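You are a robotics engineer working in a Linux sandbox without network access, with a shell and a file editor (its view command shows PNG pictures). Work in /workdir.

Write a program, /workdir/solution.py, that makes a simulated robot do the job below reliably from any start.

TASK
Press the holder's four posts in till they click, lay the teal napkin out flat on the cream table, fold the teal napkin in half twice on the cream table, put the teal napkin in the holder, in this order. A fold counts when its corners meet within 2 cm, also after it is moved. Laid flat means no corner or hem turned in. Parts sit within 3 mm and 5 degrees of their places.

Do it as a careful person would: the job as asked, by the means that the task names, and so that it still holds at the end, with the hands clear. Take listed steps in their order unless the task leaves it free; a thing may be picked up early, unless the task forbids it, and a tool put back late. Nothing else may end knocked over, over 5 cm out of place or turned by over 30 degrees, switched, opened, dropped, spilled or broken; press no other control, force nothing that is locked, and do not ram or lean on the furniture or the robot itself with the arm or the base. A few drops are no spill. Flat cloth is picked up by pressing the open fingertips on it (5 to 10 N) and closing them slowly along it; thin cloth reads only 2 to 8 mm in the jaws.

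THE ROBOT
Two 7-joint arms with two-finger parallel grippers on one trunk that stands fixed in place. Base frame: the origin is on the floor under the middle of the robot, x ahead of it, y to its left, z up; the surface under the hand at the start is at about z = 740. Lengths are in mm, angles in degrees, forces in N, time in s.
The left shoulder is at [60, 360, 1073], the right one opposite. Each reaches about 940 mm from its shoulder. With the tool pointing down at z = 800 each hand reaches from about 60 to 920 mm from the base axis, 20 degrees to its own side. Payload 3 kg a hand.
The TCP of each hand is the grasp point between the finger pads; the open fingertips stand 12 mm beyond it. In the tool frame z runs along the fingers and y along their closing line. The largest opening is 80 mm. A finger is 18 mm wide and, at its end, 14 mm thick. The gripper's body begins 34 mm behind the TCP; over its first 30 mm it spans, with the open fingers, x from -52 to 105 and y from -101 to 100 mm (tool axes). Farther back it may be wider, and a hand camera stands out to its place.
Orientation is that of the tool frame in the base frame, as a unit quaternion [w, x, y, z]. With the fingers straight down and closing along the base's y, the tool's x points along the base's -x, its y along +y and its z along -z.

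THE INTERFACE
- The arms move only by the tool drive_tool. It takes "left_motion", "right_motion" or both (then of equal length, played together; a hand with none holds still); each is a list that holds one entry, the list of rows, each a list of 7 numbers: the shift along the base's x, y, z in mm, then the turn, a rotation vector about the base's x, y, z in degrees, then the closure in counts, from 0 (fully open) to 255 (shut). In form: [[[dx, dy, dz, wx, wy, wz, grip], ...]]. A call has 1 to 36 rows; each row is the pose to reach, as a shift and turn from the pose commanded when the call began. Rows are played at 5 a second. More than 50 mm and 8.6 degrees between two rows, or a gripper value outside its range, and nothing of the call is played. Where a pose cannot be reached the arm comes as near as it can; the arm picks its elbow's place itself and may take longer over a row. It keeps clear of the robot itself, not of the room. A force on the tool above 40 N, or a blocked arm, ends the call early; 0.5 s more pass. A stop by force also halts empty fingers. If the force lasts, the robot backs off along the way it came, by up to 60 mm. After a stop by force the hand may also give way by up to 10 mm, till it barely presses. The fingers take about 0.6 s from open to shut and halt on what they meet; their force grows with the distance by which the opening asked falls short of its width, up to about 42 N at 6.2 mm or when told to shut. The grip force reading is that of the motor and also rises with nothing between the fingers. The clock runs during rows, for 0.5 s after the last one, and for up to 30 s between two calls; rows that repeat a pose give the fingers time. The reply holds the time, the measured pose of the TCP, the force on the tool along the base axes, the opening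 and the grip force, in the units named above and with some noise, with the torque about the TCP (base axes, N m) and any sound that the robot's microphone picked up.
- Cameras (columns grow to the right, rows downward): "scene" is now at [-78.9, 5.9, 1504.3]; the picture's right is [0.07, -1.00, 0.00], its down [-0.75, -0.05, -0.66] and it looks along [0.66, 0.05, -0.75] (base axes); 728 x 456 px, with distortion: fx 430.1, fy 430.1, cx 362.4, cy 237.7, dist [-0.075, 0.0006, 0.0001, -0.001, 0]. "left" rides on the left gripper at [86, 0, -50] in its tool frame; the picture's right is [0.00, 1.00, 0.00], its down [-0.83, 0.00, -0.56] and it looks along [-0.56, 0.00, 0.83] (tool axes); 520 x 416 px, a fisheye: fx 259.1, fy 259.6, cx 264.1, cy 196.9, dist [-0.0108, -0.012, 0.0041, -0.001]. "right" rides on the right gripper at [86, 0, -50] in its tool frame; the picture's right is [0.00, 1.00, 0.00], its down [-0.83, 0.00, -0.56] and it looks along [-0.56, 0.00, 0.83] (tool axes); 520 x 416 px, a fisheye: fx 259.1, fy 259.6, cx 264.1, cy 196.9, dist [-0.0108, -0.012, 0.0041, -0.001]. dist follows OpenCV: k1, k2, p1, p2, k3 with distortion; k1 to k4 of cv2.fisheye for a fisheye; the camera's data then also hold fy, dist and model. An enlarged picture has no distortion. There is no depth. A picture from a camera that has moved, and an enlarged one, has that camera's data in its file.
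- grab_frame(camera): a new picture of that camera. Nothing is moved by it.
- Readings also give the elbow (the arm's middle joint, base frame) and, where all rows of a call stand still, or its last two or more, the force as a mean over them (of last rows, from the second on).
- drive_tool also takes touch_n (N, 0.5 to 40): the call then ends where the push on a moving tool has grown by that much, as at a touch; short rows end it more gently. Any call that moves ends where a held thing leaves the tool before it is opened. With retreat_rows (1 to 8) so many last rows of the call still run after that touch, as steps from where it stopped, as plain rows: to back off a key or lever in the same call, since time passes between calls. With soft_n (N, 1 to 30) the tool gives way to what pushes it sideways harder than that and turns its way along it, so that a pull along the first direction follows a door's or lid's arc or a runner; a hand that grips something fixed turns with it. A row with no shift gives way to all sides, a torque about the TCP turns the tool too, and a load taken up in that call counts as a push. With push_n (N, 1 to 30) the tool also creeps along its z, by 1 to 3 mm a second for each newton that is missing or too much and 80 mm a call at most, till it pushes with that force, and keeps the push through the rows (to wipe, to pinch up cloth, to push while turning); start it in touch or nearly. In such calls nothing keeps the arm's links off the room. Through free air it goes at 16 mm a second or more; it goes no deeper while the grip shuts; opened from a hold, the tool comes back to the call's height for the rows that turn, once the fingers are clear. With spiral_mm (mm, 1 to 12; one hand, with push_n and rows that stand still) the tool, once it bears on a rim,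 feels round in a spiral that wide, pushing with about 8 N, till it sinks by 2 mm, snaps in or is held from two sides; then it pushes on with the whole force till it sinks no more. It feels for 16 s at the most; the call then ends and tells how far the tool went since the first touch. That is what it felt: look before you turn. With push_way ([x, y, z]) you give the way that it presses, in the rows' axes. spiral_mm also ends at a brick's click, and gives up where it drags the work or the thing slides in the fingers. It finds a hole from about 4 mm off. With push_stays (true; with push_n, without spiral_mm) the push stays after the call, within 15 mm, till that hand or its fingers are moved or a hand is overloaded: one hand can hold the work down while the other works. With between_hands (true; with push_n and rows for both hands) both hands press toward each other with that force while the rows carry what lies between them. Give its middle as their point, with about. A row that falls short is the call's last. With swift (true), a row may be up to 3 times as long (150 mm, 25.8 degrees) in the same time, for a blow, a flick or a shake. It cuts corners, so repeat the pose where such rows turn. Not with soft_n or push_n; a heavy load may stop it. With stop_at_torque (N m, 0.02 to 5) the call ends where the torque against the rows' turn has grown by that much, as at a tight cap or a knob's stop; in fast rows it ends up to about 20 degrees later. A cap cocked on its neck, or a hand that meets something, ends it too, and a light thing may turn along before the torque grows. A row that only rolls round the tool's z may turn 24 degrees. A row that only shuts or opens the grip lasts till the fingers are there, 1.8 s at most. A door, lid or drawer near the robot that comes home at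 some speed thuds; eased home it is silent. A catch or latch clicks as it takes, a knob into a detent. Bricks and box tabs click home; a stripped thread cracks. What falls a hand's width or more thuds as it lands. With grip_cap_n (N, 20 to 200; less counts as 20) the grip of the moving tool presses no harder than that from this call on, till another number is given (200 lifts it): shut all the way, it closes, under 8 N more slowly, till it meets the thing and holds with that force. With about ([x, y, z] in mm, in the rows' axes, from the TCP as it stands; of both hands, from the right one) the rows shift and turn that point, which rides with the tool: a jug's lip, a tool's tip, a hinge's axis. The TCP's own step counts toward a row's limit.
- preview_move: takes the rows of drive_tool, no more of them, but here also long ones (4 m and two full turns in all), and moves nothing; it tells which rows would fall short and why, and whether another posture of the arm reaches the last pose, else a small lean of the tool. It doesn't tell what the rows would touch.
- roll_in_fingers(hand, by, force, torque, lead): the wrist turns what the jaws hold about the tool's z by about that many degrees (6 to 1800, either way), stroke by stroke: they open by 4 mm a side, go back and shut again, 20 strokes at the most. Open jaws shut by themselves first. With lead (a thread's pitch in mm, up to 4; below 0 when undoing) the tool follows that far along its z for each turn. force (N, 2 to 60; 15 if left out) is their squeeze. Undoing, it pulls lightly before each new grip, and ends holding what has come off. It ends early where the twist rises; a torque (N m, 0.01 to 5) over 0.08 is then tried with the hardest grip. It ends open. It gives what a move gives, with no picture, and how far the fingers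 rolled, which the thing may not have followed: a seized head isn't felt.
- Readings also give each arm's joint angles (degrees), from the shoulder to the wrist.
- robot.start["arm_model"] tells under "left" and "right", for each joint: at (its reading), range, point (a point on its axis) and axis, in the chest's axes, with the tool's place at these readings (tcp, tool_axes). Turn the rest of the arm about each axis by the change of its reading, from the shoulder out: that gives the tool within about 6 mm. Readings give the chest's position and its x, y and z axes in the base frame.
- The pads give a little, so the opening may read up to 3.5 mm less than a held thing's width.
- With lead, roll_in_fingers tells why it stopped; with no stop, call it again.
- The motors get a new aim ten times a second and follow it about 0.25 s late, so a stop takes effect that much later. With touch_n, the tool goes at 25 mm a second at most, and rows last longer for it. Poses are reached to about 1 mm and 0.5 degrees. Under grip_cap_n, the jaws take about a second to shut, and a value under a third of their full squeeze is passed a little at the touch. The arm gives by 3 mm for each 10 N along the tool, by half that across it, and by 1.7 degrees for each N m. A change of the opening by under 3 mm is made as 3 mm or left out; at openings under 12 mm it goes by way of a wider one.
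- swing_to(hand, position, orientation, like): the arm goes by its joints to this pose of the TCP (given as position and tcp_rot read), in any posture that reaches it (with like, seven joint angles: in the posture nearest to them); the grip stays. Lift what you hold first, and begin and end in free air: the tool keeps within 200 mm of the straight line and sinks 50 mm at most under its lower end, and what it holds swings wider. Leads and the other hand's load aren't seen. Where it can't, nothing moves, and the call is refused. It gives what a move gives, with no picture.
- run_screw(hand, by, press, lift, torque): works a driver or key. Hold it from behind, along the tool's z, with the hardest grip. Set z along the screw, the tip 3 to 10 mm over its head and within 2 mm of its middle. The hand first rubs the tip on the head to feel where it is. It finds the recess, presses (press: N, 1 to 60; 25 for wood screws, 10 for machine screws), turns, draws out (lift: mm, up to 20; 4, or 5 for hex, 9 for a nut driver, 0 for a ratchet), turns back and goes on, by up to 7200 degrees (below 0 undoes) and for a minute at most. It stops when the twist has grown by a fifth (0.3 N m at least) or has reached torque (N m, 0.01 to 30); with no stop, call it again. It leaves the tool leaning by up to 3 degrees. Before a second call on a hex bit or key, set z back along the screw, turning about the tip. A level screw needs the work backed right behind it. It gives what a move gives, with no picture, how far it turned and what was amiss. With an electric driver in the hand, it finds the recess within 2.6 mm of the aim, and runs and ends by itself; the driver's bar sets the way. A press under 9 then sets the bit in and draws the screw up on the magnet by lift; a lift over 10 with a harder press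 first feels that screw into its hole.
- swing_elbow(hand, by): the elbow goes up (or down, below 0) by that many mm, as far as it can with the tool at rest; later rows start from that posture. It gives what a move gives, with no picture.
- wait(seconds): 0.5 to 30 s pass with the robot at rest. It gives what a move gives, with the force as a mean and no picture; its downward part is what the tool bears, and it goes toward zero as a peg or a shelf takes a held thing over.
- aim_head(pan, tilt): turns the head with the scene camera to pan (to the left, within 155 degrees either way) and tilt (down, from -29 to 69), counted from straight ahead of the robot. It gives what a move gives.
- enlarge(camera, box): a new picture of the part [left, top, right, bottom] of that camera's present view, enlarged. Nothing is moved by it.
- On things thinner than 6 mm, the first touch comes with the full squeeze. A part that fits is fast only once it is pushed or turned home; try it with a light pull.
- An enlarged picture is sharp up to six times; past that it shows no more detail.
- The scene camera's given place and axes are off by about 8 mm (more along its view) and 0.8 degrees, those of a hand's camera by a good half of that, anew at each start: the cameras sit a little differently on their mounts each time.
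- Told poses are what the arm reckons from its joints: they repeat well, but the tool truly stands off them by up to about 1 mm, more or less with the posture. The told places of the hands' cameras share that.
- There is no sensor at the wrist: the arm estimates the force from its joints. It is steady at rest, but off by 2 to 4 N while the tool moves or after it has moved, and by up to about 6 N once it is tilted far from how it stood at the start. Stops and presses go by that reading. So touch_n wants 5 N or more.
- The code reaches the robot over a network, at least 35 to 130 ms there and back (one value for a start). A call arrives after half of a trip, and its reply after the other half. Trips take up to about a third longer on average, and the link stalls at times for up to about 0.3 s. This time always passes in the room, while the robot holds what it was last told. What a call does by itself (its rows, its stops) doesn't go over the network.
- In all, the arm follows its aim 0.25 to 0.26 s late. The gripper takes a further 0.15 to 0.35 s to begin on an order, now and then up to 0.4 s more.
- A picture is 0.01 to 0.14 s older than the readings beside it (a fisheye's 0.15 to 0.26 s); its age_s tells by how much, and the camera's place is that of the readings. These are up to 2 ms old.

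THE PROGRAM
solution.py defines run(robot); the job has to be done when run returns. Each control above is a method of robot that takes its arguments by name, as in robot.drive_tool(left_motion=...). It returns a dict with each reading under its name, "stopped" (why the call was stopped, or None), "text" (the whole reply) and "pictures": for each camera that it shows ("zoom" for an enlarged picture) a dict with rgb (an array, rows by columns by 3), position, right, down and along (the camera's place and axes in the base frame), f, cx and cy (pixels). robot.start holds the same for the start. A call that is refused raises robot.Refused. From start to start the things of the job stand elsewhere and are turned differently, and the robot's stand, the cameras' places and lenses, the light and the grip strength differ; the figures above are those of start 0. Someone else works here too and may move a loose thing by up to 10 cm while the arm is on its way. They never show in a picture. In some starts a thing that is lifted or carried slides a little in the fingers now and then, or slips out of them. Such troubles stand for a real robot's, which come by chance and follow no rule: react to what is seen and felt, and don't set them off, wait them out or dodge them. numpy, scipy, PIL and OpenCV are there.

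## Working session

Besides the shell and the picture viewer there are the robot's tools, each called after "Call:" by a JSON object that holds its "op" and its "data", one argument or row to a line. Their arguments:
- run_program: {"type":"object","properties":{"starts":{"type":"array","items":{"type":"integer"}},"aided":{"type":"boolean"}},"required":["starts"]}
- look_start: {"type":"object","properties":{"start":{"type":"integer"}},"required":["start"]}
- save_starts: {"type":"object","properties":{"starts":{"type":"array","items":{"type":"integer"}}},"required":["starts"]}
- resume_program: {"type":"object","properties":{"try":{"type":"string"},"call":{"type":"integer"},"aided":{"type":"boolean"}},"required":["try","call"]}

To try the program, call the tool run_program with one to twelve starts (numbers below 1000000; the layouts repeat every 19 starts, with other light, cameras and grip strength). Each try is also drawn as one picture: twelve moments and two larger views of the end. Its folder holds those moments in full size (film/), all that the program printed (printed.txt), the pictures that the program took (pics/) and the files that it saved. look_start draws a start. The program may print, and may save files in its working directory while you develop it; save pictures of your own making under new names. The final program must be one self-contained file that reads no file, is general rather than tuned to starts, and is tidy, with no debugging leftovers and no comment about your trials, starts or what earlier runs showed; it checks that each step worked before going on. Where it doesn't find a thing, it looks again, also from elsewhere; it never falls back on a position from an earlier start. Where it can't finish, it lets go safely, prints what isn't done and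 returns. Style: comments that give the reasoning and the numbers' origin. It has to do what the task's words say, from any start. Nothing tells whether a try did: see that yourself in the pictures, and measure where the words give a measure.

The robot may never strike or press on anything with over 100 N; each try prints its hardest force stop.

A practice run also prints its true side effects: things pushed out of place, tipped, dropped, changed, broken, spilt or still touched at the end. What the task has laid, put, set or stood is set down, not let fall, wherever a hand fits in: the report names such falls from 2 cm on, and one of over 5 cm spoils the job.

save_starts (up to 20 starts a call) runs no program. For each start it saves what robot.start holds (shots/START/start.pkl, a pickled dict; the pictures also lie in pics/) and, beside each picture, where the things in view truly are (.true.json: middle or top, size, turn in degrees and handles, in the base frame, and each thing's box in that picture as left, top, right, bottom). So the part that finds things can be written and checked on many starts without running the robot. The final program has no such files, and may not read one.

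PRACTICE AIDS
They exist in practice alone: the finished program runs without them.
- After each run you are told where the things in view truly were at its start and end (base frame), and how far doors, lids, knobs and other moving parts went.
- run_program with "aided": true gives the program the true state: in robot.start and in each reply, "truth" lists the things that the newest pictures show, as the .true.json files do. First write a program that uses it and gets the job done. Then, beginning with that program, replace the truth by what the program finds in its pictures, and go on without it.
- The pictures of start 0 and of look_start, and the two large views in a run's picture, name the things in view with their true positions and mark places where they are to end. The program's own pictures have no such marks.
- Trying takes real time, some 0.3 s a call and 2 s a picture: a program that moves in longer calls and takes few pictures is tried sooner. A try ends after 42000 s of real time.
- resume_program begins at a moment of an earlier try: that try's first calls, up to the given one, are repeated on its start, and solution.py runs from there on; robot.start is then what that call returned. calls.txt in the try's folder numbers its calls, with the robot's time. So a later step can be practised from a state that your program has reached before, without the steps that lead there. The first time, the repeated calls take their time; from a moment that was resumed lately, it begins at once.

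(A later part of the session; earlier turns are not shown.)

```bash
cd /workdir && sed -n 255,285p src/b_vision.py; cat src/e_shape.py src/f_cloth.py
```

```text
def find_beech_bar(view, cream, table, known):
    """The pose of the post-sized patch of beech outside the known things (sets of points), or None."""
    chart = Chart(table, np.array([345.0, 495.0]), 2.0)
    grid = chart.grid(TABLE_Z + 12)
    score = np.clip(yellowness(view.sample(grid, tints(view, cream))) / 0.1 - 0.3, 0, 1)
    score *= seen(view, grid) & chart.mask(placed(rectangle(TABLE_SIZE[0] - 24, TABLE_SIZE[1] - 30), table))
    for points in known:
        shade = view.eye + (points - view.eye) * (grid[0, 0, 2] - view.eye[2]) / (points[:, 2:] - view.eye[2])
        hull = cv2.convexHull(shade[:, :2].astype(np.float32))[:, 0]
        score[ndimage.binary_dilation(chart.mask(hull), iterations=4)] = 0
    pose, share = best_rectangle(chart, score, (60.0, 12.0), np.arange(0.0, 180.0, 7.5), 12.0)
    log("   bar", pose, round(share, 2))  # DEV
    return pose if share > 0.3 else None


def beech_map(view, cream):
    """How like beech each pixel is, 0 to 1. Shadows on the table are tinted too, but darker for it."""
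    t = tints(view, cream)
    return np.clip((t[..., 0] + 0.5 * t[..., 1] + 0.22 * np.minimum(t[..., 2], 0)) / 0.2, 0, 1) * (t[..., 0] < 0.42)


def find_block(view, cream, table, holder):
    chart = Chart(table, np.array([360.0, 510.0]), 2.5)
    grid = chart.grid(BLOCK_Z - 6)
    free = chart.mask(placed(rectangle(TABLE_SIZE[0] - 8, TABLE_SIZE[1] - 8), table)) & seen(view, grid)
    free &= ~chart.mask(placed(rectangle(HOLDER_SIDE + 24, HOLDER_SIDE + 24), holder))
    score = view.sample(grid, beech_map(view, cream)) * free
    pose, share = best_rectangle(chart, score, BLOCK_SIZE, np.arange(-90.0, 90.0, 3.0), 14.0)
    return pose if share > 0.35 else None


# ---- Making out the napkin ----

NAPKIN = 372.0      # its side; pale lines part it into four by four cells
CELL = 84.0         # the teal of a cell
LINE = 9.0          # the pale line on two sides of each cell; so two hems have a pale border and two have none


class Tip:
    """A point of the outline: its place, the way out from it, its opening angle, and how far round it lies."""

    def __init__(self, place, out, opening, along):
        self.place, self.out, self.opening, self.along = place, out, opening, along
        self.true = False   # whether it is one of the napkin's own corners
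    def __repr__(self): return f"{'C' if self.true else 't'}{self.place.astype(int)}"  # DEV


def teal_in(view, cream, grid):
    """Which points of a grid the view shows as teal: over about half of the napkin's own tint."""
    tint = view.sample(grid, tints(view, cream))[..., 0] * seen(view, grid)
    return tint < (min(-0.15, 0.45 * np.median(tint[tint < -0.15])) if np.any(tint < -0.15) else -0.15)


class Outline:
    """The napkin as one view shows it, taken to lie at one height."""

    def __init__(self, view, cream, table, level=TABLE_Z + 2):
        chart = self.chart = Chart(table, np.array([360.0, 510.0]), 1.5)
        self.view, self.cream, self.level = view, cream, level
        self.teal = teal_in(view, cream, chart.grid(level)) & chart.mask(placed(rectangle(*TABLE_SIZE), table))
        # Closing by 14 mm bridges the pale lines.
        size = 2 * round(7 / chart.step) + 1
        whole = cv2.morphologyEx(self.teal.astype(np.uint8), cv2.MORPH_CLOSE,
                                 cv2.getStructuringElement(cv2.MORPH_ELLIPSE, (size, size)))
        contours = cv2.findContours(whole, cv2.RETR_EXTERNAL, cv2.CHAIN_APPROX_NONE)[0]
        contour = max(contours, key=cv2.contourArea, default=np.zeros((1, 1, 2), np.int32))
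        self.area = cv2.contourArea(contour) * chart.step ** 2
        self.found = self.area > CELL ** 2
        if self.found:
            points = ndimage.gaussian_filter1d(chart.places(contour[:, 0]), 1.0, axis=0, mode="wrap")
            way = np.r_[0, np.cumsum(np.linalg.norm(np.roll(points, -1, 0) - points, axis=1))]
            marks = np.arange(0, way[-1], 2.0)
            self.points = np.transpose([np.interp(marks, way[:-1], column, period=way[-1]) for column in points.T])
            self.mask, self.girth = chart.mask(self.points), way[-1]
            self.middle = chart.places(np.argwhere(self.mask).mean(0)[::-1])
            self.tips = self.find_tips()
            self.mark_corners()
            middle, sides, angle = cv2.minAreaRect(self.points.astype(np.float32))
            self.box = np.array([*middle, wrap(angle + 90 * (sides[0] < sides[1]), 180)])    # along its length
            self.length, self.width = max(sides), min(sides)
            self.fill = self.area / np.prod(sides)

    def find_tips(self):
        """The outline's points, judged over 40 mm to each side."""
        back, ahead = np.roll(self.points, 20, 0) - self.points, np.roll(self.points, -20, 0) - self.points
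        back, ahead = (v / np.linalg.norm(v, axis=1, keepdims=True) for v in (back, ahead))
        turn = np.degrees(np.arctan2(ahead[:, 0] * back[:, 1] - ahead[:, 1] * back[:, 0], np.sum(ahead * back, 1)))
        opening = (turn * np.sign(cv2.contourArea(self.points.astype(np.float32), True))) % 360
        sharp = (opening == ndimage.minimum_filter1d(opening, 25, mode="wrap")) & (opening < 150)
        return [Tip(self.points[i], unit(-back[i] - ahead[i]), opening[i], 2.0 * i) for i in np.flatnonzero(sharp)]

    def mark_corners(self):
        """A true corner is the tip of a whole cell; a fold cuts its cells short."""
        labels, count = ndimage.label(ndimage.binary_erosion(self.teal & self.mask))
        for label in range(1, count + 1):
            cell = self.chart.places(np.argwhere(labels == label)[:, ::-1]).astype(np.float32)
            if not 0.55 < len(cell) * (self.chart.step / CELL) ** 2 < 1.25:
                continue
            box = cv2.minAreaRect(cell)
            fill = len(cell) * self.chart.step ** 2 / np.prod(box[1])
            if fill < 0.72 or min(box[1]) < 0.7 * CELL or max(box[1]) > 1.2 * CELL:
                continue
            for tip in self.tips:
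                for vertex in cv2.boxPoints(box):
                    out = unit(vertex - box[0])
                    if dist(vertex, tip.place) < 17 and tip.opening < 120 and out @ tip.out > 0.9:
                        tip.true, tip.out = True, out

    def side(self, angle):
        """The way out from the box's side that faces nearest to that angle, and how far out that side lies."""
        turn = 90 * round((angle - self.box[2]) / 90)
        return heading(self.box[2] + turn), (self.width if turn % 180 else self.length) / 2

    def bordered_way(self, along):
        """Of a direction and its opposite, the one whose hem has the pale border: darker and bluer than the table."""
        image = tints(self.view, self.cream, 0.5)
        own = (self.points - self.box[:2]) @ np.array([along, left_of(along)]).T

        def paleness(sign):
            hem = self.points[(sign * own[:, 0] > np.max(sign * own[:, 0]) - 25)
                              & (np.abs(own[:, 1]) < np.abs(own[:, 1]).max() - 30)]
            lines = hem[:, None] + sign * np.array([3, 5, 7, 15, 18, 21])[:, None] * along
            t = self.view.sample(np.dstack([lines, np.full(lines.shape[:2], self.level)]), image)
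            return np.median(np.sum((t[:, :3] - t[:, 3:])[..., [0, 2]], axis=(1, 2)))

        log("  border", round(paleness(1) / 3, 2), round(paleness(-1) / 3, 2))  # DEV
        return min((1, -1), key=paleness) * along

    def shift_to(self, view, cream, place):
        """How far a closer view puts the cloth round that place from here, and how well the two then agree."""
        patch, wide = Chart(place, 90.0, 1.5), Chart(place, 111.0, 1.5)
        grid = patch.grid(self.level)
        close = (teal_in(view, cream, grid) - 0.5) * seen(view, grid)
        cells = self.chart.cells(wide.grid(0)).astype(np.float32)
        own = cv2.remap(self.teal.astype(np.float32), cells[..., 0], cells[..., 1], cv2.INTER_LINEAR) - 0.5
        _, best, _, cell = cv2.minMaxLoc(cv2.matchTemplate(own, close.astype(np.float32), cv2.TM_CCORR))
        return patch.origin - wide.places(cell), best / max(np.sum(close ** 2), 1.0)


def tint_across(view, cream, place, across):
    """The red/green tint on a line of 60 mm through a place on the cloth: (steps along it, tints)."""
    steps = np.arange(-30.0, 30.1, 0.5)
    grid = place + steps[:, None] * across + np.arange(-8.0, 8.1, 2.0)[:, None, None] * left_of(across)
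    grid = np.dstack([grid, np.full(grid.shape[:2], TABLE_Z + 4)])
    return steps, np.median(view.sample(grid, tints(view, cream))[..., 0], axis=0)


def find_line(view, cream, place, across):
    """The middle of the pale line that runs by a place, square to `across`; or None."""
    steps, tint = tint_across(view, cream, place, across)
    teal, peak = np.median(tint), ndimage.uniform_filter1d(tint, 12).argmax()
    pale = ndimage.label(tint > (teal + tint[peak]) / 2)[0]
    line = steps[pale == pale[peak]]
    log("  line", round(teal, 2), round(tint[peak], 2), line.min(), line.max())  # DEV
    if tint[peak] - teal < 0.12 or not 0.4 * LINE < np.ptp(line) < 1.8 * LINE:
        return None
    return place + line.mean() * across


def find_edge(view, cream, place, out):
    """Where the teal ends near a place, going that way out; or None."""
    steps, tint = tint_across(view, cream, place, out)
    teal = steps[tint < min(-0.15, 0.45 * tint.min())]
    return place + teal.max() * out if len(teal) and teal.max() < steps[-1] else None
# ---- Handling cloth ----

PINCH_JAWS = 44.0           # narrower jaws raise no ridge in a cloth this stiff
PINCH_PUSH = 7.0            # the task gives 5 to 10 N
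HOLDING = 0.9               # one layer reads about 1.8 in the jaws, empty ones up to 0.7
TOUCH_Z = TABLE_Z + TIP     # the TCP with the fingertips on the table
FINGER = (18.0, 14.0)       # a fingertip's width and thickness


class Pinch:
    """Where open jaws come down on the cloth, and the angle across which they close, give or take `slack`.

    The hand shifts by `sweep` as they close; at half the jaws' width one finger stands still and the other rakes.
    With no push, they close just over the cloth, round something that stands up from it.
    """

    def __init__(self, place, angle, jaws=PINCH_JAWS, sweep=(0.0, 0.0), slack=0, push=PINCH_PUSH):
        self.place, self.angle, self.jaws, self.slack, self.push = np.array(place), angle, jaws, slack, push
        self.sweep = np.array(sweep)


class Hold:
    """The hands that hold the cloth, moving as one body; its angle is square to the line between them."""

    def __init__(self, poses):
        places = [pose.p[:2] for pose in poses.values()]
        self.middle, self.gap = np.mean(places, 0), dist(places[0], places[-1])
        self.angle = wrap(angle_of(places[0] - places[-1]) - 90) if len(poses) == 2 else 0.0
        self.yaws = {hand: pose.yaw - self.angle for hand, pose in poses.items()}

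    def poses(self, middle, z, angle):
        """The hands' poses there, leaning along that angle as little as their reach allows; or None."""
        ahead = heading(angle)
        for lean in (0, 8, -8, 16, -16, 24, -24, 32, 40, 48, 56):
            poses = {hand: Pose(at(middle + SIDE[hand] * self.gap / 2 * left_of(ahead), z), yaw + angle, lean * ahead)
                     for hand, yaw in self.yaws.items()}
            if all(reaches(hand, pose) for hand, pose in poses.items()):
                return poses
        return None

    def lift_way(self, middle, z, angle):
        """Up by 200 mm at the most, and on in an even turn to that place."""
        low = min(z, TOUCH_Z + 200)
        return [self.poses(self.middle + t * (middle - self.middle), low + t * (z - low),
                           self.angle + t * (angle - self.angle)) for t in np.linspace(0, 1, 5)]


def dip(tilt):
    """How far under the TCP a tilted finger's lowest edge lies."""
    return TIP * math.cos(math.radians(tilt)) + FINGER[0] / 2 * math.sin(math.radians(abs(tilt)))


class Hands:
    """Pinches, carries and lets go of the napkin."""

    def __init__(self, room):
        self.room, self.rig = room, room.rig
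        self.pinches = {}

    # -- planning --

    def footprint(self, pose, below=np.inf):
        """The outline from above of the hand's body, or of its part below that height."""
        body = pose.p + HAND_BODY @ pose.rot.T
        return cv2.convexHull(np.vstack([body[body[:, 2] < below], pose.p])[:, :2].astype(np.float32))

    def clear(self, hand, pose, jaws=PINCH_JAWS):
        """Whether a hand may stand there: within reach, and off the walls, the block, the holder and its posts."""
        if not reaches(hand, pose) or self.room.wall_gap(pose) < 0:
            return False
        fingers = placed(rectangle(FINGER[0] + 8, jaws + 2 * FINGER[1] + 8), (*pose.p[:2], pose.yaw)).astype(np.float32)
        if pose.p[2] < HOLDER_Z + TIP - 1 and any(
                cv2.intersectConvexConvex(fingers, placed(rectangle(*size), where).astype(np.float32))[0] > 0
                for size, where in ((BLOCK_SIZE, self.room.block), ((HOLDER_SIDE,) * 2, self.room.holder))):
            return False
        top = POST_FOOT_Z + POST_LENGTH
        return pose.p[2] > top + TIP + 5 or all(
            cv2.pointPolygonTest(outline, tuple(map(float, post)), True) < -POST_RADIUS - 6
            for post in placed(HOLES, self.room.holder)
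            for outline in (fingers, self.footprint(pose, top + 2)))

    def apart(self, poses):
        """Whether the hands keep 15 mm between them."""
        outlines = [self.footprint(pose) for pose in poses]
        return all(cv2.pointPolygonTest(one, tuple(map(float, p)), True) < -15
                   for one, other in itertools.permutations(outlines, 2)
                   for t in (0, 0.25, 0.5, 0.75) for p in (other + t * (np.roll(other, 1, 0) - other))[:, 0])

    def stances(self, hand, pinch):
        """(cost, pose) of the best ways in which a hand can make that pinch."""
        out = []
        for turn in range(-pinch.slack, pinch.slack + 1, 30):
            for half in range(-2, 3):
                yaw = wrap(pinch.angle, 180) + turn + 180 * half
                poses = (tilted(at(pinch.place, self.room.level_at(pinch.place) + dip(tilt)), yaw, tilt)
                         for tilt in (0, 12, -15, 25, -28))
                pose = next((pose for pose in poses if self.clear(hand, pose, pinch.jaws)), None)
                if pose is not None:
                    out.append((0.3 * abs(turn) + abs(pose.tilt) + 0.1 * abs(yaw - bearing(hand, pinch.place)), pose))
        return sorted(out, key=lambda option: option[0])[:7]

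    def plan(self, pinches, route):
        """The best poses for {hand: pinch} from which `route` finds the hold a clear way; or None."""
        options = itertools.product(*(self.stances(hand, pinch) for hand, pinch in pinches.items()))
        previews = 0
        for option in sorted(options, key=lambda option: sum(cost for cost, _ in option)):
            poses = {hand: pose for hand, (_, pose) in zip(pinches, option)}
            way = self.apart(poses.values()) and route(Hold(poses))
            if way and all(way) and all(self.clear(hand, pose) for stop in way for hand, pose in stop.items()):
                above = [{hand: self.rig.pose(hand).blend(pose.at_height(TRAVEL_Z + 30), t) for hand, pose in poses.items()}
                         for t in (0.5, 1)]
                if self.rig.can_follow(above + [poses] + way):
                    return poses
                previews += 1
                if previews == 3:
                    break
        return None

    # -- moving --

    def holds(self, hand):
        return self.rig.width(hand) > HOLDING

    def poses(self, hands=None):
        return {hand: self.rig.pose(hand) for hand in hands or self.pinches}

    def shift(self, by, hands=None, **options):
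        return self.rig.go({hand: pose.moved(by) for hand, pose in self.poses(hands).items()}, **options)

    def hover(self, pinches, poses):
        """Takes the open hands to over their poses; False if they didn't get there."""
        self.pinches = pinches
        jaws = max(pinch.jaws for pinch in pinches.values())
        self.rig.follow({h: [pose.at_height(TRAVEL_Z + 30), pose.at_height(TRAVEL_Z)] for h, pose in poses.items()},
                        speed=225, opening=jaws, rest=1)
        for hand in poses:
            self.room.mind_elbow(hand)
        return all(dist(self.rig.pose(h).p, pose.at_height(TRAVEL_Z).p) < 8 for h, pose in poses.items())

    def press(self, force, hands):
        """Lets the hands creep down till they push with that force."""
        for _ in range(5):
            self.rig.play({h: [(None, self.rig.opening[h])] * 5 for h in hands}, push_n=force, push_way=STRAIGHT_DOWN)
            if min(self.rig.force(hand)[2] for hand in hands) > 0.7 * force:
                break

    def work_jaws(self, opening, shifts, rows, **options):
        """Takes the jaws evenly to an opening while each hand of {hand: shift} shifts level."""
        steps = np.r_[np.linspace(0, 1, rows + 1)[1:], 1, 1]
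        self.rig.play({h: [(pose.moved(at(t * shifts[h], 0)), (1 - t) * self.rig.opening[h] + t * opening) for t in steps]
                       for h, pose in self.poses(shifts).items()}, **options)

    def pinch(self, poses, jaws=None):
        """From above, presses the fingers on the cloth, closes them and lifts a little; True if all hold."""
        push = max(pinch.push for pinch in self.pinches.values())
        self.rig.go({h: pose.moved(30 * UP) for h, pose in poses.items()}, speed=150, opening=jaws)
        self.rig.go({h: pose.moved((10 if push else HOVER(self.room)) * UP) for h, pose in poses.items()}, speed=40)
        if push:
            self.press(push, poses)
        off = [(self.rig.pose(h).p - poses[h].p) for h in poses]; f = [self.rig.force(h)[2] for h in poses]  # DEV
        self.work_jaws(0.0, {h: self.pinches[h].sweep for h in poses}, 8,
                       **(dict(push_n=push, push_way=STRAIGHT_DOWN) if push else {}))
        self.shift(15 * UP, poses, speed=60)
        log("  pinch", *poses.values(), "off", *off, "F", np.array(f), "w", [self.rig.width(h) for h in poses], "t", self.rig.now["time_s"])  # DEV
        return all(map(self.holds, poses))

    def carry(self, way, speed, rest=1):
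        """Takes the hands through a list of {hand: pose}; True if they get to its end and still hold.

        A call ends early where a hand loses its hold or an elbow has to dodge, so it goes on from there.
        """
        way = list(filter(None, way))
        for _ in range(4):
            way = [self.poses()] + way
            reply = self.rig.follow({h: [poses[h] for poses in way[1:]] for h in self.pinches}, speed, rest=rest)
            now = self.poses()
            if all(dist(now[h].p, way[-1][h].p) < 8 for h in now):
                return all(map(self.holds, now))
            log("  short", now, [l for l in reply["text"].splitlines() if "out of reach" in l])  # DEV
            if "blocked" in str(reply["stopped"]) or max(np.linalg.norm(self.rig.force(hand)) for hand in now) > 25:
                break
            detours = [sum(dist(a[h].p, now[h].p) + dist(now[h].p, b[h].p) - dist(a[h].p, b[h].p) for h in now)
                       for a, b in zip(way, way[1:])]
            way = way[int(np.argmin(detours)) + 1:]
        return False

    def draw_taut(self, most, ease):
        """Parts the hands slowly till the cloth pulls, and eases off, or till they are `most` apart."""
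        hold = Hold(self.poses())

        def part(by, **options):
            way = at(left_of(heading(hold.angle)) * by / 2, 0)
            return self.rig.go({h: pose.moved(SIDE[h] * way) for h, pose in self.poses().items()}, **options)

        if len(self.pinches) == 2 and hold.gap < most and part(most - hold.gap, speed=14, touch_n=6)["stopped"]:
            f = [self.rig.force(h)[1] for h in HANDS]  # DEV
            part(-ease, speed=40)
            log("  taut", round(hold.gap), round(Hold(self.poses()).gap), np.array(f), np.array([self.rig.force(h)[1] for h in HANDS]))  # DEV

    def let_go(self, shifts=None):
        """Opens the jaws and rises; if the hands were held up on their way, they first set the cloth down."""
        low = {h: pose.at_height(self.room.level_at(pose.p) + TIP + 14) for h, pose in self.poses().items()}
        low = {h: pose if self.clear(h, pose) else pose.at_height(TRAVEL_Z - 55) for h, pose in low.items()}
        if any(self.holds(h) and self.rig.pose(h).p[2] > pose.p[2] + 25 for h, pose in low.items()):
            self.rig.go(low, speed=90)
        self.work_jaws(max(pinch.jaws for pinch in self.pinches.values()),
                       shifts or {h: -pinch.sweep for h, pinch in self.pinches.items()}, 6)
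        self.shift(40 * UP, speed=80)
        self.rig.go({h: pose.at_height(max(pose.p[2], TRAVEL_Z + 55)) for h, pose in self.poses().items()})
```

```bash
cd /workdir && cat src/g_napkin.py src/h_main.py src/zdev.py src/z15.py; cat src/lg.sh /tmp/mv.sh /tmp/top.py /tmp/ed.py src/build.py src/dev.py
```

```text
# ---- Steps 2 to 4: the napkin ----

WIDEST_HOLD = 340.0     # two corners of a hem are held about 310 apart
FOLD_HANG = 170.0       # how deep a half hangs under the fingertips, less what is in the jaws
NEAREST_X = 310.0       # the hands fold up no closer to the trunk


class Napkin:
    """Lays the napkin flat, folds it twice and puts it in the holder."""

    def __init__(self, room):
        self.room, self.rig, self.hands = room, room.rig, Hands(room)
        self.near = room.table[0] - TABLE_SIZE[0] / 2
        self.lane = 0.0
        self.laid = None    # where the hands last let go, and the way they were going
        self.rim = 0.0      # how much of the pale line shows along the last crease
        self.chance = np.random.default_rng(0)

    def clear_lane(self):
        """Slides the holder to the table's right edge; the work is done between it and the block."""
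        room = self.room
        room.slide_holder(np.array([np.clip(room.holder[0], self.near + 150, 660),
                                    room.table[1] - TABLE_SIZE[1] / 2 + 142, 90 * round(room.holder[2] / 90)]), 15.0, 8.0)
        room.refind_block()
        right = placed(rectangle(HOLDER_SIDE, HOLDER_SIDE), room.holder)[:, 1].max()
        left = placed(rectangle(*BLOCK_SIZE), room.block)[:, 1].min()
        self.lane = min(right + 280, max((right + left) / 2, left - 225))
        log("lane", round(self.lane), "near", round(self.near), "between", round(right), round(left)); dump_state(room)  # DEV

    def see(self, tag="", level=TABLE_Z + 2):
        """The napkin's outline from the head, which turns if it has to search."""
        room = self.room
        room.park()
        for aim in HEAD_AIMS:
            view, cream = room.look_from(aim), room.cream["scene"]
            rough = Outline(view, cream, room.table, level)
            if rough.found:
                low, high = rough.points.min(0) - 60, rough.points.max(0) + 60
                view = self.rig.enlarge(view, [(x, y, level) for x in (low[0], high[0]) for y in (low[1], high[1])])
                outline = Outline(view, cream, room.table, level)
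                if outline.found:
                    keep(room, tag, view); log("SEE", tag, outline.box.round(), round(outline.length), round(outline.width), "fill", round(outline.fill, 3), "area", round(outline.area / 1000), "C", sum(t.true for t in outline.tips), told(self.rig), "t", round(self.rig.now["time_s"]))  # DEV
                    return outline
        raise Trouble("the napkin is not to be seen")

    def sight(self, outline, pinches, poses):
        """Hovers and returns each hand's (view, shift of the cloth from the outline); None if that fails."""
        if not self.hands.hover(pinches, poses):
            log("  hover failed", self.hands.poses())  # DEV
            return None
        sights = {}
        for hand, pinch in pinches.items():
            view = self.room.look(hand)
            shift, agreement = outline.shift_to(view, self.room.cream[hand], pinch.place)
            keep(self.room, "hover", view, hand); log("  shift", hand, shift, round(agreement, 2))  # DEV
            if agreement < 0.5:     # it has been moved; cloth that is in its place scores 0.8 and more
                return None
            sights[hand] = view, shift
        return sights

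    def lay_way(self, hold, end, angle, length, hang, way=1):
        """The way that lifts a cloth of that length, which hangs `hang` deep, and lays it down behind the hands.

        They stop at `end`. Where the reach allows, the hem first touches on a slope of 1 in 3, so it trails and
        cannot tuck under; from then on the hands go ahead faster than they sink, which draws the cloth straight.
        """
        ahead = way * heading(angle)
        for lead in (125, 90, 60, 35, 10):
            start = end - (length + lead) * ahead
            if start[0] > NEAREST_X and hold.poses(start, TOUCH_Z + hang + 35, angle):
                break
        marks = ((length + lead, hang + 5), (length - 25, hang - 50), (55, 32), (22, 9), (0, 8))
        return (hold.lift_way(start, TOUCH_Z + hang + 35, angle),
                [hold.poses(end - back * ahead, TOUCH_Z + z, angle) for back, z in marks])

    # -- laying it flat --

    def is_flat(self, outline):
        """A full square with four true corners; a hem turned in takes 23 mm off a side."""
        return (sum(tip.true for tip in outline.tips) == 4 and outline.fill > 0.945
                and outline.area > 0.945 * (NAPKIN - LINE) ** 2)

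    def tip_worth(self, tip):
        """How likely a tip is one of the napkin's corners; they hang lowest, so they trail when it is laid down."""
        behind = 0.0 if self.laid is None else (self.laid[0] - tip.place) @ self.laid[1]
        return (3.0 if tip.true else np.interp(tip.opening, (60, 100, 140), (1.6, 1.0, 0.2))) + np.interp(behind, (70, 220), (0, 2))

    def pair_worth(self, outline, a, b):
        """How likely two tips are the ends of one hem; from those the napkin hangs flat."""
        span, line = dist(a.place, b.place), unit(b.place - a.place)
        worth = self.tip_worth(a) + self.tip_worth(b) + np.interp(span, (150, 340, 390, 430), (0, 1.5, 1.5, -3))
        # Between opposite corners the outline is much longer than a hem.
        worth += np.interp(abs(wrap(a.along - b.along, outline.girth)), (400, 480), (0, -5))
        # A true corner's hems run off at 135 degrees to its way out.
        return worth + sum(np.interp(tip.out @ way, (-0.96, -0.86, -0.5, -0.2), (-2, 1.5, 1.5, 0))
                           for tip, way in ((a, line), (b, -line)) if tip.true)

    def tip_pinch(self, tip):
        return Pinch(tip.place - 28 * tip.out, angle_of(tip.out) + 90, slack=60)

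    def hem_pinches(self, left, right, inward):
        """Each hand rakes its corner along the hem, so that nothing is left beyond the fingers to turn over."""
        along = unit(left.place - right.place)
        return {hand: Pinch(tip.place - SIDE[hand] * (PINCH_JAWS / 2 + 3) * along + 4 * inward,
                            angle_of(inward), sweep=-SIDE[hand] * along * PINCH_JAWS / 2)
                for hand, tip in (("left", left), ("right", right))}

    def moves(self, outline):
        """(worth, pinches, angle, way) of the ways to take the napkin up and lay it down more open.

        An edge is drawn the way it faces, so the cloth doesn't turn over in the fingers.
        """
        moves = []
        for left, right in itertools.permutations(outline.tips, 2):
            span, angle = dist(left.place, right.place), wrap(angle_of(left.place - right.place) - 90)
            pinches = {"left": self.tip_pinch(left), "right": self.tip_pinch(right)}
            # The arms need more room when one hand is behind the other, and most with the right one ahead.
            if dist(*(pinch.place for pinch in pinches.values())) < np.interp(angle, (-60, -30, 35, 60), (260, 165, 165, 210)):
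                continue
            if -60 < angle < 100:
                worth = self.pair_worth(outline, left, right) - abs(angle) / 50
                way = 1 if ((left.place + right.place) / 2 - outline.middle) @ heading(angle) > 0 else -1
                moves.append((worth, pinches, 0, way))
                if 300 < span < 385 and max(left.opening, right.opening) < 115 and outline.area > 0.6 * NAPKIN ** 2:
                    moves.append((worth + 2, self.hem_pinches(left, right, -way * heading(angle)), 0, way))
        for tip, hand, angle in itertools.product(outline.tips, HANDS, (-35, -15)):
            moves.append((self.tip_worth(tip) - 1.5 - angle / 70, {hand: self.tip_pinch(tip)}, angle, 1))
        # Some chance keeps a move that achieved nothing from coming again and again.
        return sorted(moves, key=lambda move: -move[0] - 0.6 * self.chance.random())

    def spread(self, outline, pinches, angle, way):
        """Takes the napkin up by those pinches, draws it taut and lays it down; False if no way is found."""
        hands = self.hands
        size = (350.0, 320.0) if len(pinches) == 2 else (450.0, 420.0)
        end = np.array([max(780, self.near + 400) if way > 0 else max(400, self.near + 20), self.lane])
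        end[1] += 200 * heading(angle)[1]

        def route(hold):
            lift = self.lay_way(hold, end, angle, *size, way)[0]
            hold.gap = hold.gap and max(hold.gap, 290.0 if any(pinches["left"].sweep) else WIDEST_HOLD)
            return lift + self.lay_way(hold, end, angle, *size, way)[1]

        poses = hands.plan(pinches, route)
        if poses is None:
            return False
        log(" move", "hem" if any(next(iter(pinches.values())).sweep) else "tips", way, {h: p.place.astype(int) for h, p in pinches.items()})  # DEV
        sights = self.sight(outline, pinches, poses)
        if sights is None:
            return True
        poses = {hand: pose.moved(at(sights[hand][1], 0)) for hand, pose in poses.items()}
        hands.pinch(poses)
        for hand, pose in poses.items():
            deeper = pose.moved(at(12 * unit(outline.middle - pose.p[:2]), 0))
            if not hands.holds(hand) and hands.clear(hand, deeper, 56.0):
                hands.pinch({hand: deeper}, 56.0)
        if all(map(hands.holds, poses)):
            if hands.carry(route(Hold(hands.poses()))[:5], 200):
                hands.draw_taut(WIDEST_HOLD, 8.0)
            log("  hang", round(Hold(hands.poses()).gap), [self.rig.width(h) for h in poses], told(self.rig))  # DEV
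            hands.carry(self.lay_way(Hold(hands.poses()), end, angle, *size, way)[1], 150)
            self.laid = end, way * heading(angle)
        hands.let_go()
        return True

    def open_further(self, outline):
        if not any(self.spread(outline, *move[1:]) for move in self.moves(outline)):
            raise Trouble("no part of the napkin can be reached")

    # -- folding --

    def fold(self, outline, across, insets, jaws, middle, angle, order=(HANDS,)):
        """Halves the napkin: both hands pinch the crease and lift it, so the halves hang together, and lay it down.

        `across` is about the direction square to the crease. The folded cloth comes to lie round `middle`,
        with the crease toward `angle`. False if nothing was moved.
        """
        hands = self.hands
        ahead = outline.side(across)[0]
        along, reach = outline.side(across + 90)

        def route(hold):
            return sum(self.lay_way(hold, middle + 73 * heading(angle), angle, NAPKIN / 2 - 5, FOLD_HANG), [])

        for inset in insets:
            pinches = {hand: Pinch(outline.box[:2] + SIDE[hand] * (reach - inset[hand]) * along, angle_of(along), jaws, push=9)
                       for hand in HANDS}
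            poses = hands.plan(pinches, route)
            if poses and (inset is insets[-1] or not any(pose.tilt for pose in poses.values())):
                break
        sights = poses and self.sight(outline, pinches, poses)
        if not sights:
            log("  no fold", poses)  # DEV
            return False
        # The napkin's middle runs along one edge of its middle line: the edge toward the bordered hem.
        offset = LINE / 2 * outline.bordered_way(ahead)
        for hand, (view, shift) in sights.items():
            place = pinches[hand].place + shift
            line = find_line(view, self.room.cream[hand], place - SIDE[hand] * 10 * along, ahead)
            place = place + offset + (0 if line is None else (line - place) @ ahead * ahead)
            poses[hand] = poses[hand].moved(at(place - pinches[hand].place, 0))
        self.rim = 6.0 if offset @ heading(Hold(poses).angle) > 0 else 0.0
        log("  centring", centring(self.rig, poses, ahead, offset), order)  # DEV
        for group in order:
            held = hands.pinch({hand: poses[hand] for hand in group})
            if len(group) == 1: keep(self.room, "seq", self.rig.look("left"), "left")  # DEV
            if not held:
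                break
        self.lay_folded(route, jaws, angle, 110)
        return True

    def lay_folded(self, route, jaws, angle, speed):
        """Lifts the pinched crease and lays the cloth down along a route."""
        hands = self.hands
        if all(map(hands.holds, HANDS)):
            way = route(Hold(hands.poses()))
            hands.carry(way[:5], 120, rest=4)
            for h in HANDS: keep(self.room, "hang", self.rig.look(h), h)  # DEV
            log("  hang", [self.rig.width(h) for h in HANDS], told(self.rig))  # DEV
            if TAUT(self.room):  # DEV
                hands.draw_taut(Hold(hands.poses()).gap + 16, 3.0); self.rig.look("left"); log("  hang", round(Hold(hands.poses()).gap), told(self.rig)); way = route(Hold(hands.poses()))  # DEV
            hands.carry(way[5:], speed)
        # The trailing fingers stand still as the jaws open, so the crease falls forward.
        hands.let_go(dict.fromkeys(HANDS, jaws / 2 * heading(angle)))

    def fold_first(self, outline):
        """Lays the strip aslant: the hands can't stand behind each other as close as the second fold needs."""
        insets = [{"left": 18, "right": right} for right in (18, 32, 46, 60)]
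        return self.fold(outline, 0, insets, 60.0, np.array([max(575, self.near + 215), self.lane - 20]), -50)

    def fold_second(self, outline):
        """Wider jaws, for the lower layer's ridge rises less than the upper one's."""
        inset = dict.fromkeys(HANDS, outline.width / 2 - 78)
        return self.fold(outline, outline.box[2], [inset], 72.0, np.array([575.0, 165.0]), 0, ORDER(self.room))

    def is_strip(self, outline):
        return 345 < outline.length < 385 and 170 < outline.width < 200 and outline.fill > 0.91

    def is_square(self, outline):
        return outline.length < 202 and outline.width > 165 and outline.fill > 0.925

    # -- into the holder --

    def fetch_holder(self):
        """Slides the holder to where both hands reach it, to the right of the folded napkin."""
        room = self.room
        room.slide_holder(np.array([np.clip(room.holder[0], self.near + 150, 590), -140.0, 90 * round(room.holder[2] / 90)]))

    def take_crease(self, outline, facing, spacing, route, angle, speed):
        """Takes the folded napkin up by its crease, which stands up aslant, and lays it down along a route."""
        hands = self.hands
        out, reach = outline.side(facing)
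        for jaws, depth, sweep, push in CREASE(self.room):
            log("  crease", jaws, depth, sweep, push, "rim", self.rim)  # DEV
            inward = (depth - self.rim) * -out
            pinches = {hand: Pinch(outline.box[:2] + reach * out + inward + SIDE[hand] * spacing * left_of(out),
                                   angle_of(out) + 90, jaws, -sweep * out, push=push) for hand in HANDS}
            poses = hands.plan(pinches, route)
            sights = poses and self.sight(outline, pinches, poses)
            if not sights:
                log("  no crease", poses)  # DEV
                return False
            for hand, (view, shift) in sights.items():
                guess = pinches[hand].place - inward + shift
                edge = find_edge(view, self.room.cream[hand], guess, out)
                log("  edge", guess, edge)  # DEV
                poses[hand] = poses[hand].moved(at((guess if edge is None else edge) + inward - pinches[hand].place, 0))
            held = hands.pinch(poses)
            for h in HANDS: keep(self.room, "crease", self.rig.look(h), h)  # DEV
            self.lay_folded(route, jaws, angle, speed)
            if held:
                break
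        return True

    def lay_again(self, outline, middle, angle, spacing):
        def route(hold):
            return sum(self.lay_way(hold, middle + 80 * heading(angle), angle, NAPKIN / 2 - 5, FOLD_HANG + 5), [])

        return self.take_crease(outline, angle, spacing, route, angle, 110)

    def load(self, outline):
        """Lays the napkin down between the posts; its hems come down just behind the nearest one."""
        holder = self.room.holder
        angle = wrap(holder[2], 90)
        hang = FOLD_HANG
        marks = ((-95, hang + 70), (-102, hang + 5), (-55, hang - 15), (0, 112), (60, 38), (85, 14))

        def route(hold):
            lay = [hold.poses(holder[:2] + s * heading(angle), HOLDER_Z + TIP + z, angle) for s, z in marks]
            lift = hold.lift_way(holder[:2] + marks[0][0] * heading(angle), HOLDER_Z + TIP + marks[0][1], angle)
            return [hold.poses(hold.middle, HOLDER_Z + TIP + marks[0][1], hold.angle)] + [
                poses and {h: pose.at_height(HOLDER_Z + TIP + marks[0][1]) for h, pose in poses.items()} for poses in lift[1:]] + lay[1:]

        return self.take_crease(outline, 0, 75, route, angle, 70)

    def is_loaded(self, outline):
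        own = (outline.points - self.room.holder[:2]) @ np.array([heading(self.room.holder[2]), heading(self.room.holder[2] + 90)]).T
        return np.abs(own).max() < 125 and outline.length < 205 and outline.width > 145 and outline.fill > 0.88

    def run(self):
        """Each step is checked by a look; where one has failed, the napkin is laid flat again."""
        steps = ((self.is_flat, self.fold_first), (self.is_strip, self.fold_second), (self.is_square, self.load))
        self.clear_lane()
        done = 0
        for _ in range(40):
            outline = self.see(f"s{done}", HOLDER_Z + 6 if done == 3 else TABLE_Z + 2)
            if done == 3 and self.is_loaded(outline):
                return
            if done < 3 and steps[done][0](outline):
                if done == 2:
                    self.fetch_holder()
                    outline = self.see("fetched")
                if any(steps[done][1](outline if k == 0 else self.see("again")) for k in range(2)):
                    done += 1
                    continue
                outline = self.see("stuck")
            if done:
                self.clear_lane()
                outline, done = self.see("redo"), 0
            self.open_further(outline)
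        raise Trouble("the napkin is not folded and in the holder")
# ---- The job ----

def run(robot):
    room = Room(robot)
    left_to_do = ["posts pressed in", "napkin laid flat, folded twice and put in the holder"]
    try:
        if not (room.survey() or room.survey()):
            raise Trouble("the holder's holes could not be made out")
        Posts(room).run()
        left_to_do.pop(0)
        log("posts done", room.rig.now["time_s"])  # DEV
        Napkin(room).run()
        left_to_do.pop(0)
    except Trouble as trouble:
        print(f"Not done: {'; '.join(left_to_do)} ({trouble}).")
    if room.home is not None:
        room.slide_holder(room.home)
    room.park()
    Napkin(room).see("end", HOLDER_Z + 6)  # DEV
SAVED=[]
def nap(rig):
    t=rig.now.get('truth') or []; t=t['things'] if isinstance(t,dict) else t
    return next((x for x in t if x['name']=='teal napkin'),None)
def corners(rig):
    n=nap(rig); return None if n is None else np.array(n['own_corners'])
def keep(room,tag,v,camera='scene'):
    SAVED.append(dict(tag=tag,camera=camera,picture=v.picture,mount=room.rig.mount[camera],cream=room.cream[camera],truth=nap(room.rig),table=room.table,holder=room.holder,block=room.block))
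    pickle.dump(SAVED,open('seen.pkl','wb'))
def dump_state(room):
    pickle.dump(dict(mount=room.rig.mount,cream=room.cream,table=room.table,holder=room.holder,block=room.block,home=room.home,seated=room.seated),open('state.pkl','wb'))
def restore(room):
    import base64
    s=pickle.loads(base64.b64decode(STATE)); room.rig.mount.update(s.pop('mount')); room.__dict__.update(s); dump_state(room)
def told(rig):
    n=nap(rig)
    if n is None: return ''
    C=np.array(n['own_corners']); d=lambda i,j: round(dist(C[i],C[j]))
    return f"| open {n['lies_open']} top {n['top_z']:.0f} hems {d(0,1)} {d(1,2)} {d(2,3)} {d(3,0)} diag {d(0,2)} {d(1,3)} z {C[:,2].astype(int)}"
def centring(rig,poses,ahead,offset):
    C=corners(rig)
    if C is None: return ''
    C=C[:,:2]; s=C@ahead; lo,hi=C[s<s.mean()],C[s>=s.mean()]; a=left_of(ahead); out=[]
    for h,p in poses.items():
        f=lambda S: np.interp(p.p[:2]@a,*zip(*sorted((c@a,c@ahead) for c in S))) if np.ptp(S@a)>100 else (S@ahead).mean()
        out.append(round(p.p[:2]@ahead-(f(lo)+f(hi))/2,1))
    return out,'border ok' if (C[0]-C.mean(0))@offset>0 else 'BORDER WRONG'
HOLDERS=np.array([[604, -82], [653, -169], [452, -187], [489, -148], [570, -197], [602, -277], [557, -118], [490, -12], [662, -166], [627, -216], [660, -147], [669, -214], [530, -87], [694, -195], [519, -75], [468, -175], [546, -122], [789, -148], [729, -228]])
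def K(room): return int(np.argmin(np.linalg.norm(HOLDERS-room.home[:2],axis=1)))
TAUT=lambda room: K(room)%2
ORDER=lambda room: (("right",),("left",)) if K(room)//2%2 else (HANDS,)
HOVER=lambda room: 7
VAR=[0]
CREASE=lambda room: ([(34,9,5,0),(44,7,22,7)],[(38,1,17,5),(44,7,22,7)])[VAR[0]%2]
def stretch_out(n,o):
    room,hands,rig=n.room,n.hands,n.rig; C=corners(rig)
    if C is None: return
    i=0 if dist(C[0],C[2])<dist(C[1],C[3]) else 1
    a,b=sorted((C[i,:2],C[i+2,:2]),key=lambda c:-c[1]); u=unit(a-b)
    pinches={'left':Pinch(a-45*u,0,0.0,slack=60),'right':Pinch(b+45*u,0,0.0,slack=60)}
    poses=hands.plan(pinches,lambda hold:[hold.poses(hold.middle,800,hold.angle)])
    if not poses or not hands.hover(pinches,poses): return log('  no stretch')
    rig.go({h:p.moved(30*UP) for h,p in poses.items()},speed=150); rig.go({h:p.moved(10*UP) for h,p in poses.items()},speed=40)
    hands.press(5,poses); hands.work_jaws(0.0,{h:SIDE[h]*u*16 for h in HANDS},8,push_n=5,push_way=STRAIGHT_DOWN)
    rig.look('left'); log('  stretched',[rig.force(h) for h in HANDS],told(rig))
    hands.shift(40*UP,speed=80)
def run(robot):
    room=Room(robot); rig=room.rig
    try:
        if not (room.survey() or room.survey()): raise Trouble('holes')
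        Posts(room).run(); log('posts done',rig.now['time_s'])
        n=Napkin(room); n.clear_lane(); k=K(room); log('layout',k)
        for i in range(13):
            o=n.see('s0')
            if n.is_flat(o): break
            n.open_further(o)
        else: raise Trouble('not flat')
        log('FLAT after',i)
        if k%3==0: rig.wait(30); o=n.see('waited')
        if k%3==1: stretch_out(n,o); o=n.see('stretched')
        n.fold_first(o) or n.fold_first(n.see('again')); o=n.see('s1')
        C=corners(rig); d=sorted(dist(C[j],C[j-1]) for j in range(4))
        if d[1]>17: n.lay_again(o,np.array([max(575,n.near+215),n.lane-20]),-50,160); o=n.see('s1b')
        n.fold_second(o) or n.fold_second(n.see('again')); o=n.see('s2')
        for v in (0,1):
            VAR[0]=v; n.lay_again(o,np.array([575.,165.]),0,75); o=n.see('s2'+'hr'[v])
        VAR[0]=0; n.fetch_holder(); n.load(n.see('fetched')); n.see('s3',HOLDER_Z+6)
    except Trouble as e: print('trouble',e)
    if room.home is not None: room.slide_holder(room.home)
    room.park()
#!/bin/bash
# usage: lg.sh RUNDIR [sed range | -N for tail] [width] [extra grep -v]
f() { grep -v "ELBOW\|   holder \[\|mounts\|   block \[\|   post \[\|as was asked\|   bar \|   lying \[${4:+\|$4}" $1/log.txt | sed 's/; the commanded pose.*{/ {/; s/stopped in //; s/ lean \[ *-\?0\.[0-9]* *-\?0\.[0-9]* *\]//g; s/np.float64//g; s/array//g; s/\.0\b//g; s/  */ /g' | cut -c1-${3:-150}; }
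if [[ $2 == -* ]]; then f "$@" | tail $2; else f "$@" | sed -n "${2:-1,40}p"; fi
#!/bin/bash
# one line per flatten move
for d in "$@"; do echo "== $d $(grep -h '^posts done\|^lane' runs/$d/log.txt | tr '\n' ' ')"; awk '/^ move/{printf "%s%s ", substr($2,1,1),($3>0?"+":"-"); if ($0 !~ /right/ || $0 !~ /left/) printf "1 "} /^SEE s0/{for(i=1;i<=NF;i++){if($i=="open")o=$(i+1); if($i=="C")c=$(i+1)}; printf "%s(%s) ",o,c} /blocked/{printf "B! "} /force on the tool/{printf "F! "} /left the tool/{printf "L! "} /hover failed/{printf "H! "} /^FLAT/{printf "FLAT"; exit}' <(sed -n '/^lane/,$p' runs/$d/log.txt); echo; done
import sys,pickle,cv2,numpy as np
sys.path.insert(0,'/workdir/src')
from dev import load_mod
m=load_mod()
# usage: top.py cols size run:t1,t2.. ; top-down views of the head's looks
cols,S=int(sys.argv[1]),int(sys.argv[2]); out=[]
for a in sys.argv[3:]:
    run,_,sel=a.partition(':')
    D=[d for d in pickle.load(open(f'/workdir/runs/{run}/seen.pkl','rb')) if d['camera']=='scene']
    idx=range(len(D)) if not sel else [i for s in sel.split(',') for i in (range(int(s.split('..')[0]),min(len(D),int(s.split('..')[1])+1)) if '..' in s else [int(s)])]
    for i in idx:
        d=D[i]; v=m.View(d['picture'],d['mount']); o=m.Outline(v,d['cream'],d['table'])
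        half=max(130.,min(250.,o.length/2+45))
        ch=m.Chart(o.box[:2],half,2*half/(S-1))
        im=v.sample(ch.grid(742))[...,::-1].copy(); im=np.clip(255*(im/255.)**.7,0,255).astype(np.uint8)
        if d['truth']:
            for k,c in enumerate(d['truth']['own_corners']):
                cv2.circle(im,tuple(int(x) for x in ch.cells(v.on_level(v.project(np.array([c],float)),742)[0])),4,(0,0,255),1)
        for t in o.tips: cv2.circle(im,tuple(int(x) for x in ch.cells(t.place)),2,(0,255,255) if t.true else (255,0,255),-1)
        cv2.putText(im,f"{run.split('start')[1]}:{i} {d['tag']}",(3,13),0,.45,(0,0,0),1); out.append(im[:S,:S])
while len(out)%cols: out.append(out[0]*0)
cv2.imwrite('/workdir/v/a.png',np.vstack([np.hstack(out[k:k+cols]) for k in range(0,len(out),cols)]))
def sub(path, old, new, cnt=1):
    t=open(path).read()
    assert t.count(old)>=1, (path, old[:60])
    open(path,'w').write(t.replace(old,new) if cnt==0 else t.replace(old,new,cnt))
def between(path, a, b, new):
    t=open(path).read(); i=t.index(a); j=t.index(b,i) if b else len(t)
    open(path,'w').write(t[:i]+new+t[j:])
A,B,C,D,E_,F,G=['/workdir/src/%s.py'%n for n in('a_core','b_vision','c_room','d_posts','e_shape','f_cloth','g_main')]
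import sys,glob,re
# usage: build.py main_file [final]
parts=sorted(glob.glob('/workdir/src/[a-y]_*.py'))+[f'/workdir/src/{sys.argv[1]}']
final='final' in sys.argv
if not final: parts.insert(-1,'/workdir/src/zdev.py')
out=[]
for p in parts:
    t=open(p).read()
    if final:
        t=re.sub(r'(?ms)^[ ]*# DEV<\n.*?^[ ]*# DEV>\n','',t)
        t=''.join(l for l in t.splitlines(True) if '# DEV' not in l)
    out.append(t.strip('\n')+'\n')
st=[a[6:] for a in sys.argv if a.startswith('state=')]
if st:
    import base64; out.append('STATE=%r\n'%base64.b64encode(open(f'/workdir/runs/{st[0]}/state.pkl','rb').read()))
src='\n\n'.join(out)
src=re.sub(r'\n{4,}','\n\n\n',src)
compile(src,'solution.py','exec')
open('/workdir/solution.py','w').write(src)
print(len(src.splitlines()),'lines')
import sys,glob,json,pickle,os
sys.path.insert(0,'/workdir/src')
import numpy as np, cv2
def load_mod():
    import types
    m=types.ModuleType('sol')
    src='\n'.join(open(p).read() for p in sorted(glob.glob('/workdir/src/[a-y]_*.py')))
    open('/tmp/sol_dev.py','w').write(src)
    exec(compile(src,'/tmp/sol_dev.py','exec'),m.__dict__); m.log=lambda *a: (print(*a) if os.environ.get('V') else None)
    return m
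def pic(path):
    path=path[:-4] if path.endswith('.png') else path
    p=json.load(open(path+'.json'))
    for k in ('position','right','down','along','dist'):
        if k in p: p[k]=np.array(p[k],float)
    p['rgb']=cv2.imread(path+'.png')[...,::-1].copy(); return p
def sheet(ims,cols,W=None,name='a'):
    out=[]
    for im in ims:
        im=np.asarray(im)
        if im.dtype==bool: im=im.astype(np.uint8)*255
        if im.ndim==2: im=np.dstack([im]*3)
        im=np.clip(im,0,255).astype(np.uint8)
        if W: im=cv2.resize(im,None,fx=W/im.shape[1],fy=W/im.shape[1],interpolation=cv2.INTER_AREA)
        out.append(im)
    H=max(i.shape[0] for i in out); Wd=max(i.shape[1] for i in out)
    o=np.zeros((H*((len(out)+cols-1)//cols),Wd*cols,3),np.uint8)
    for k,im in enumerate(out): o[k//cols*H:k//cols*H+im.shape[0],k%cols*Wd:k%cols*Wd+im.shape[1]]=im
    cv2.imwrite(f'/workdir/v/{name}.png',o[...,::-1])
from layouts import layout, rect
import re
def mounts(d):
    l=[x for x in open(d+'/log.txt') if 'mounts' in x][0]
    return {c:np.array([float(v) for v in re.findall(r'-?[\d.]+',s)]) for c,s in re.findall(r"'(\w+)': array\(\[([^\]]*)\]",l)}
```

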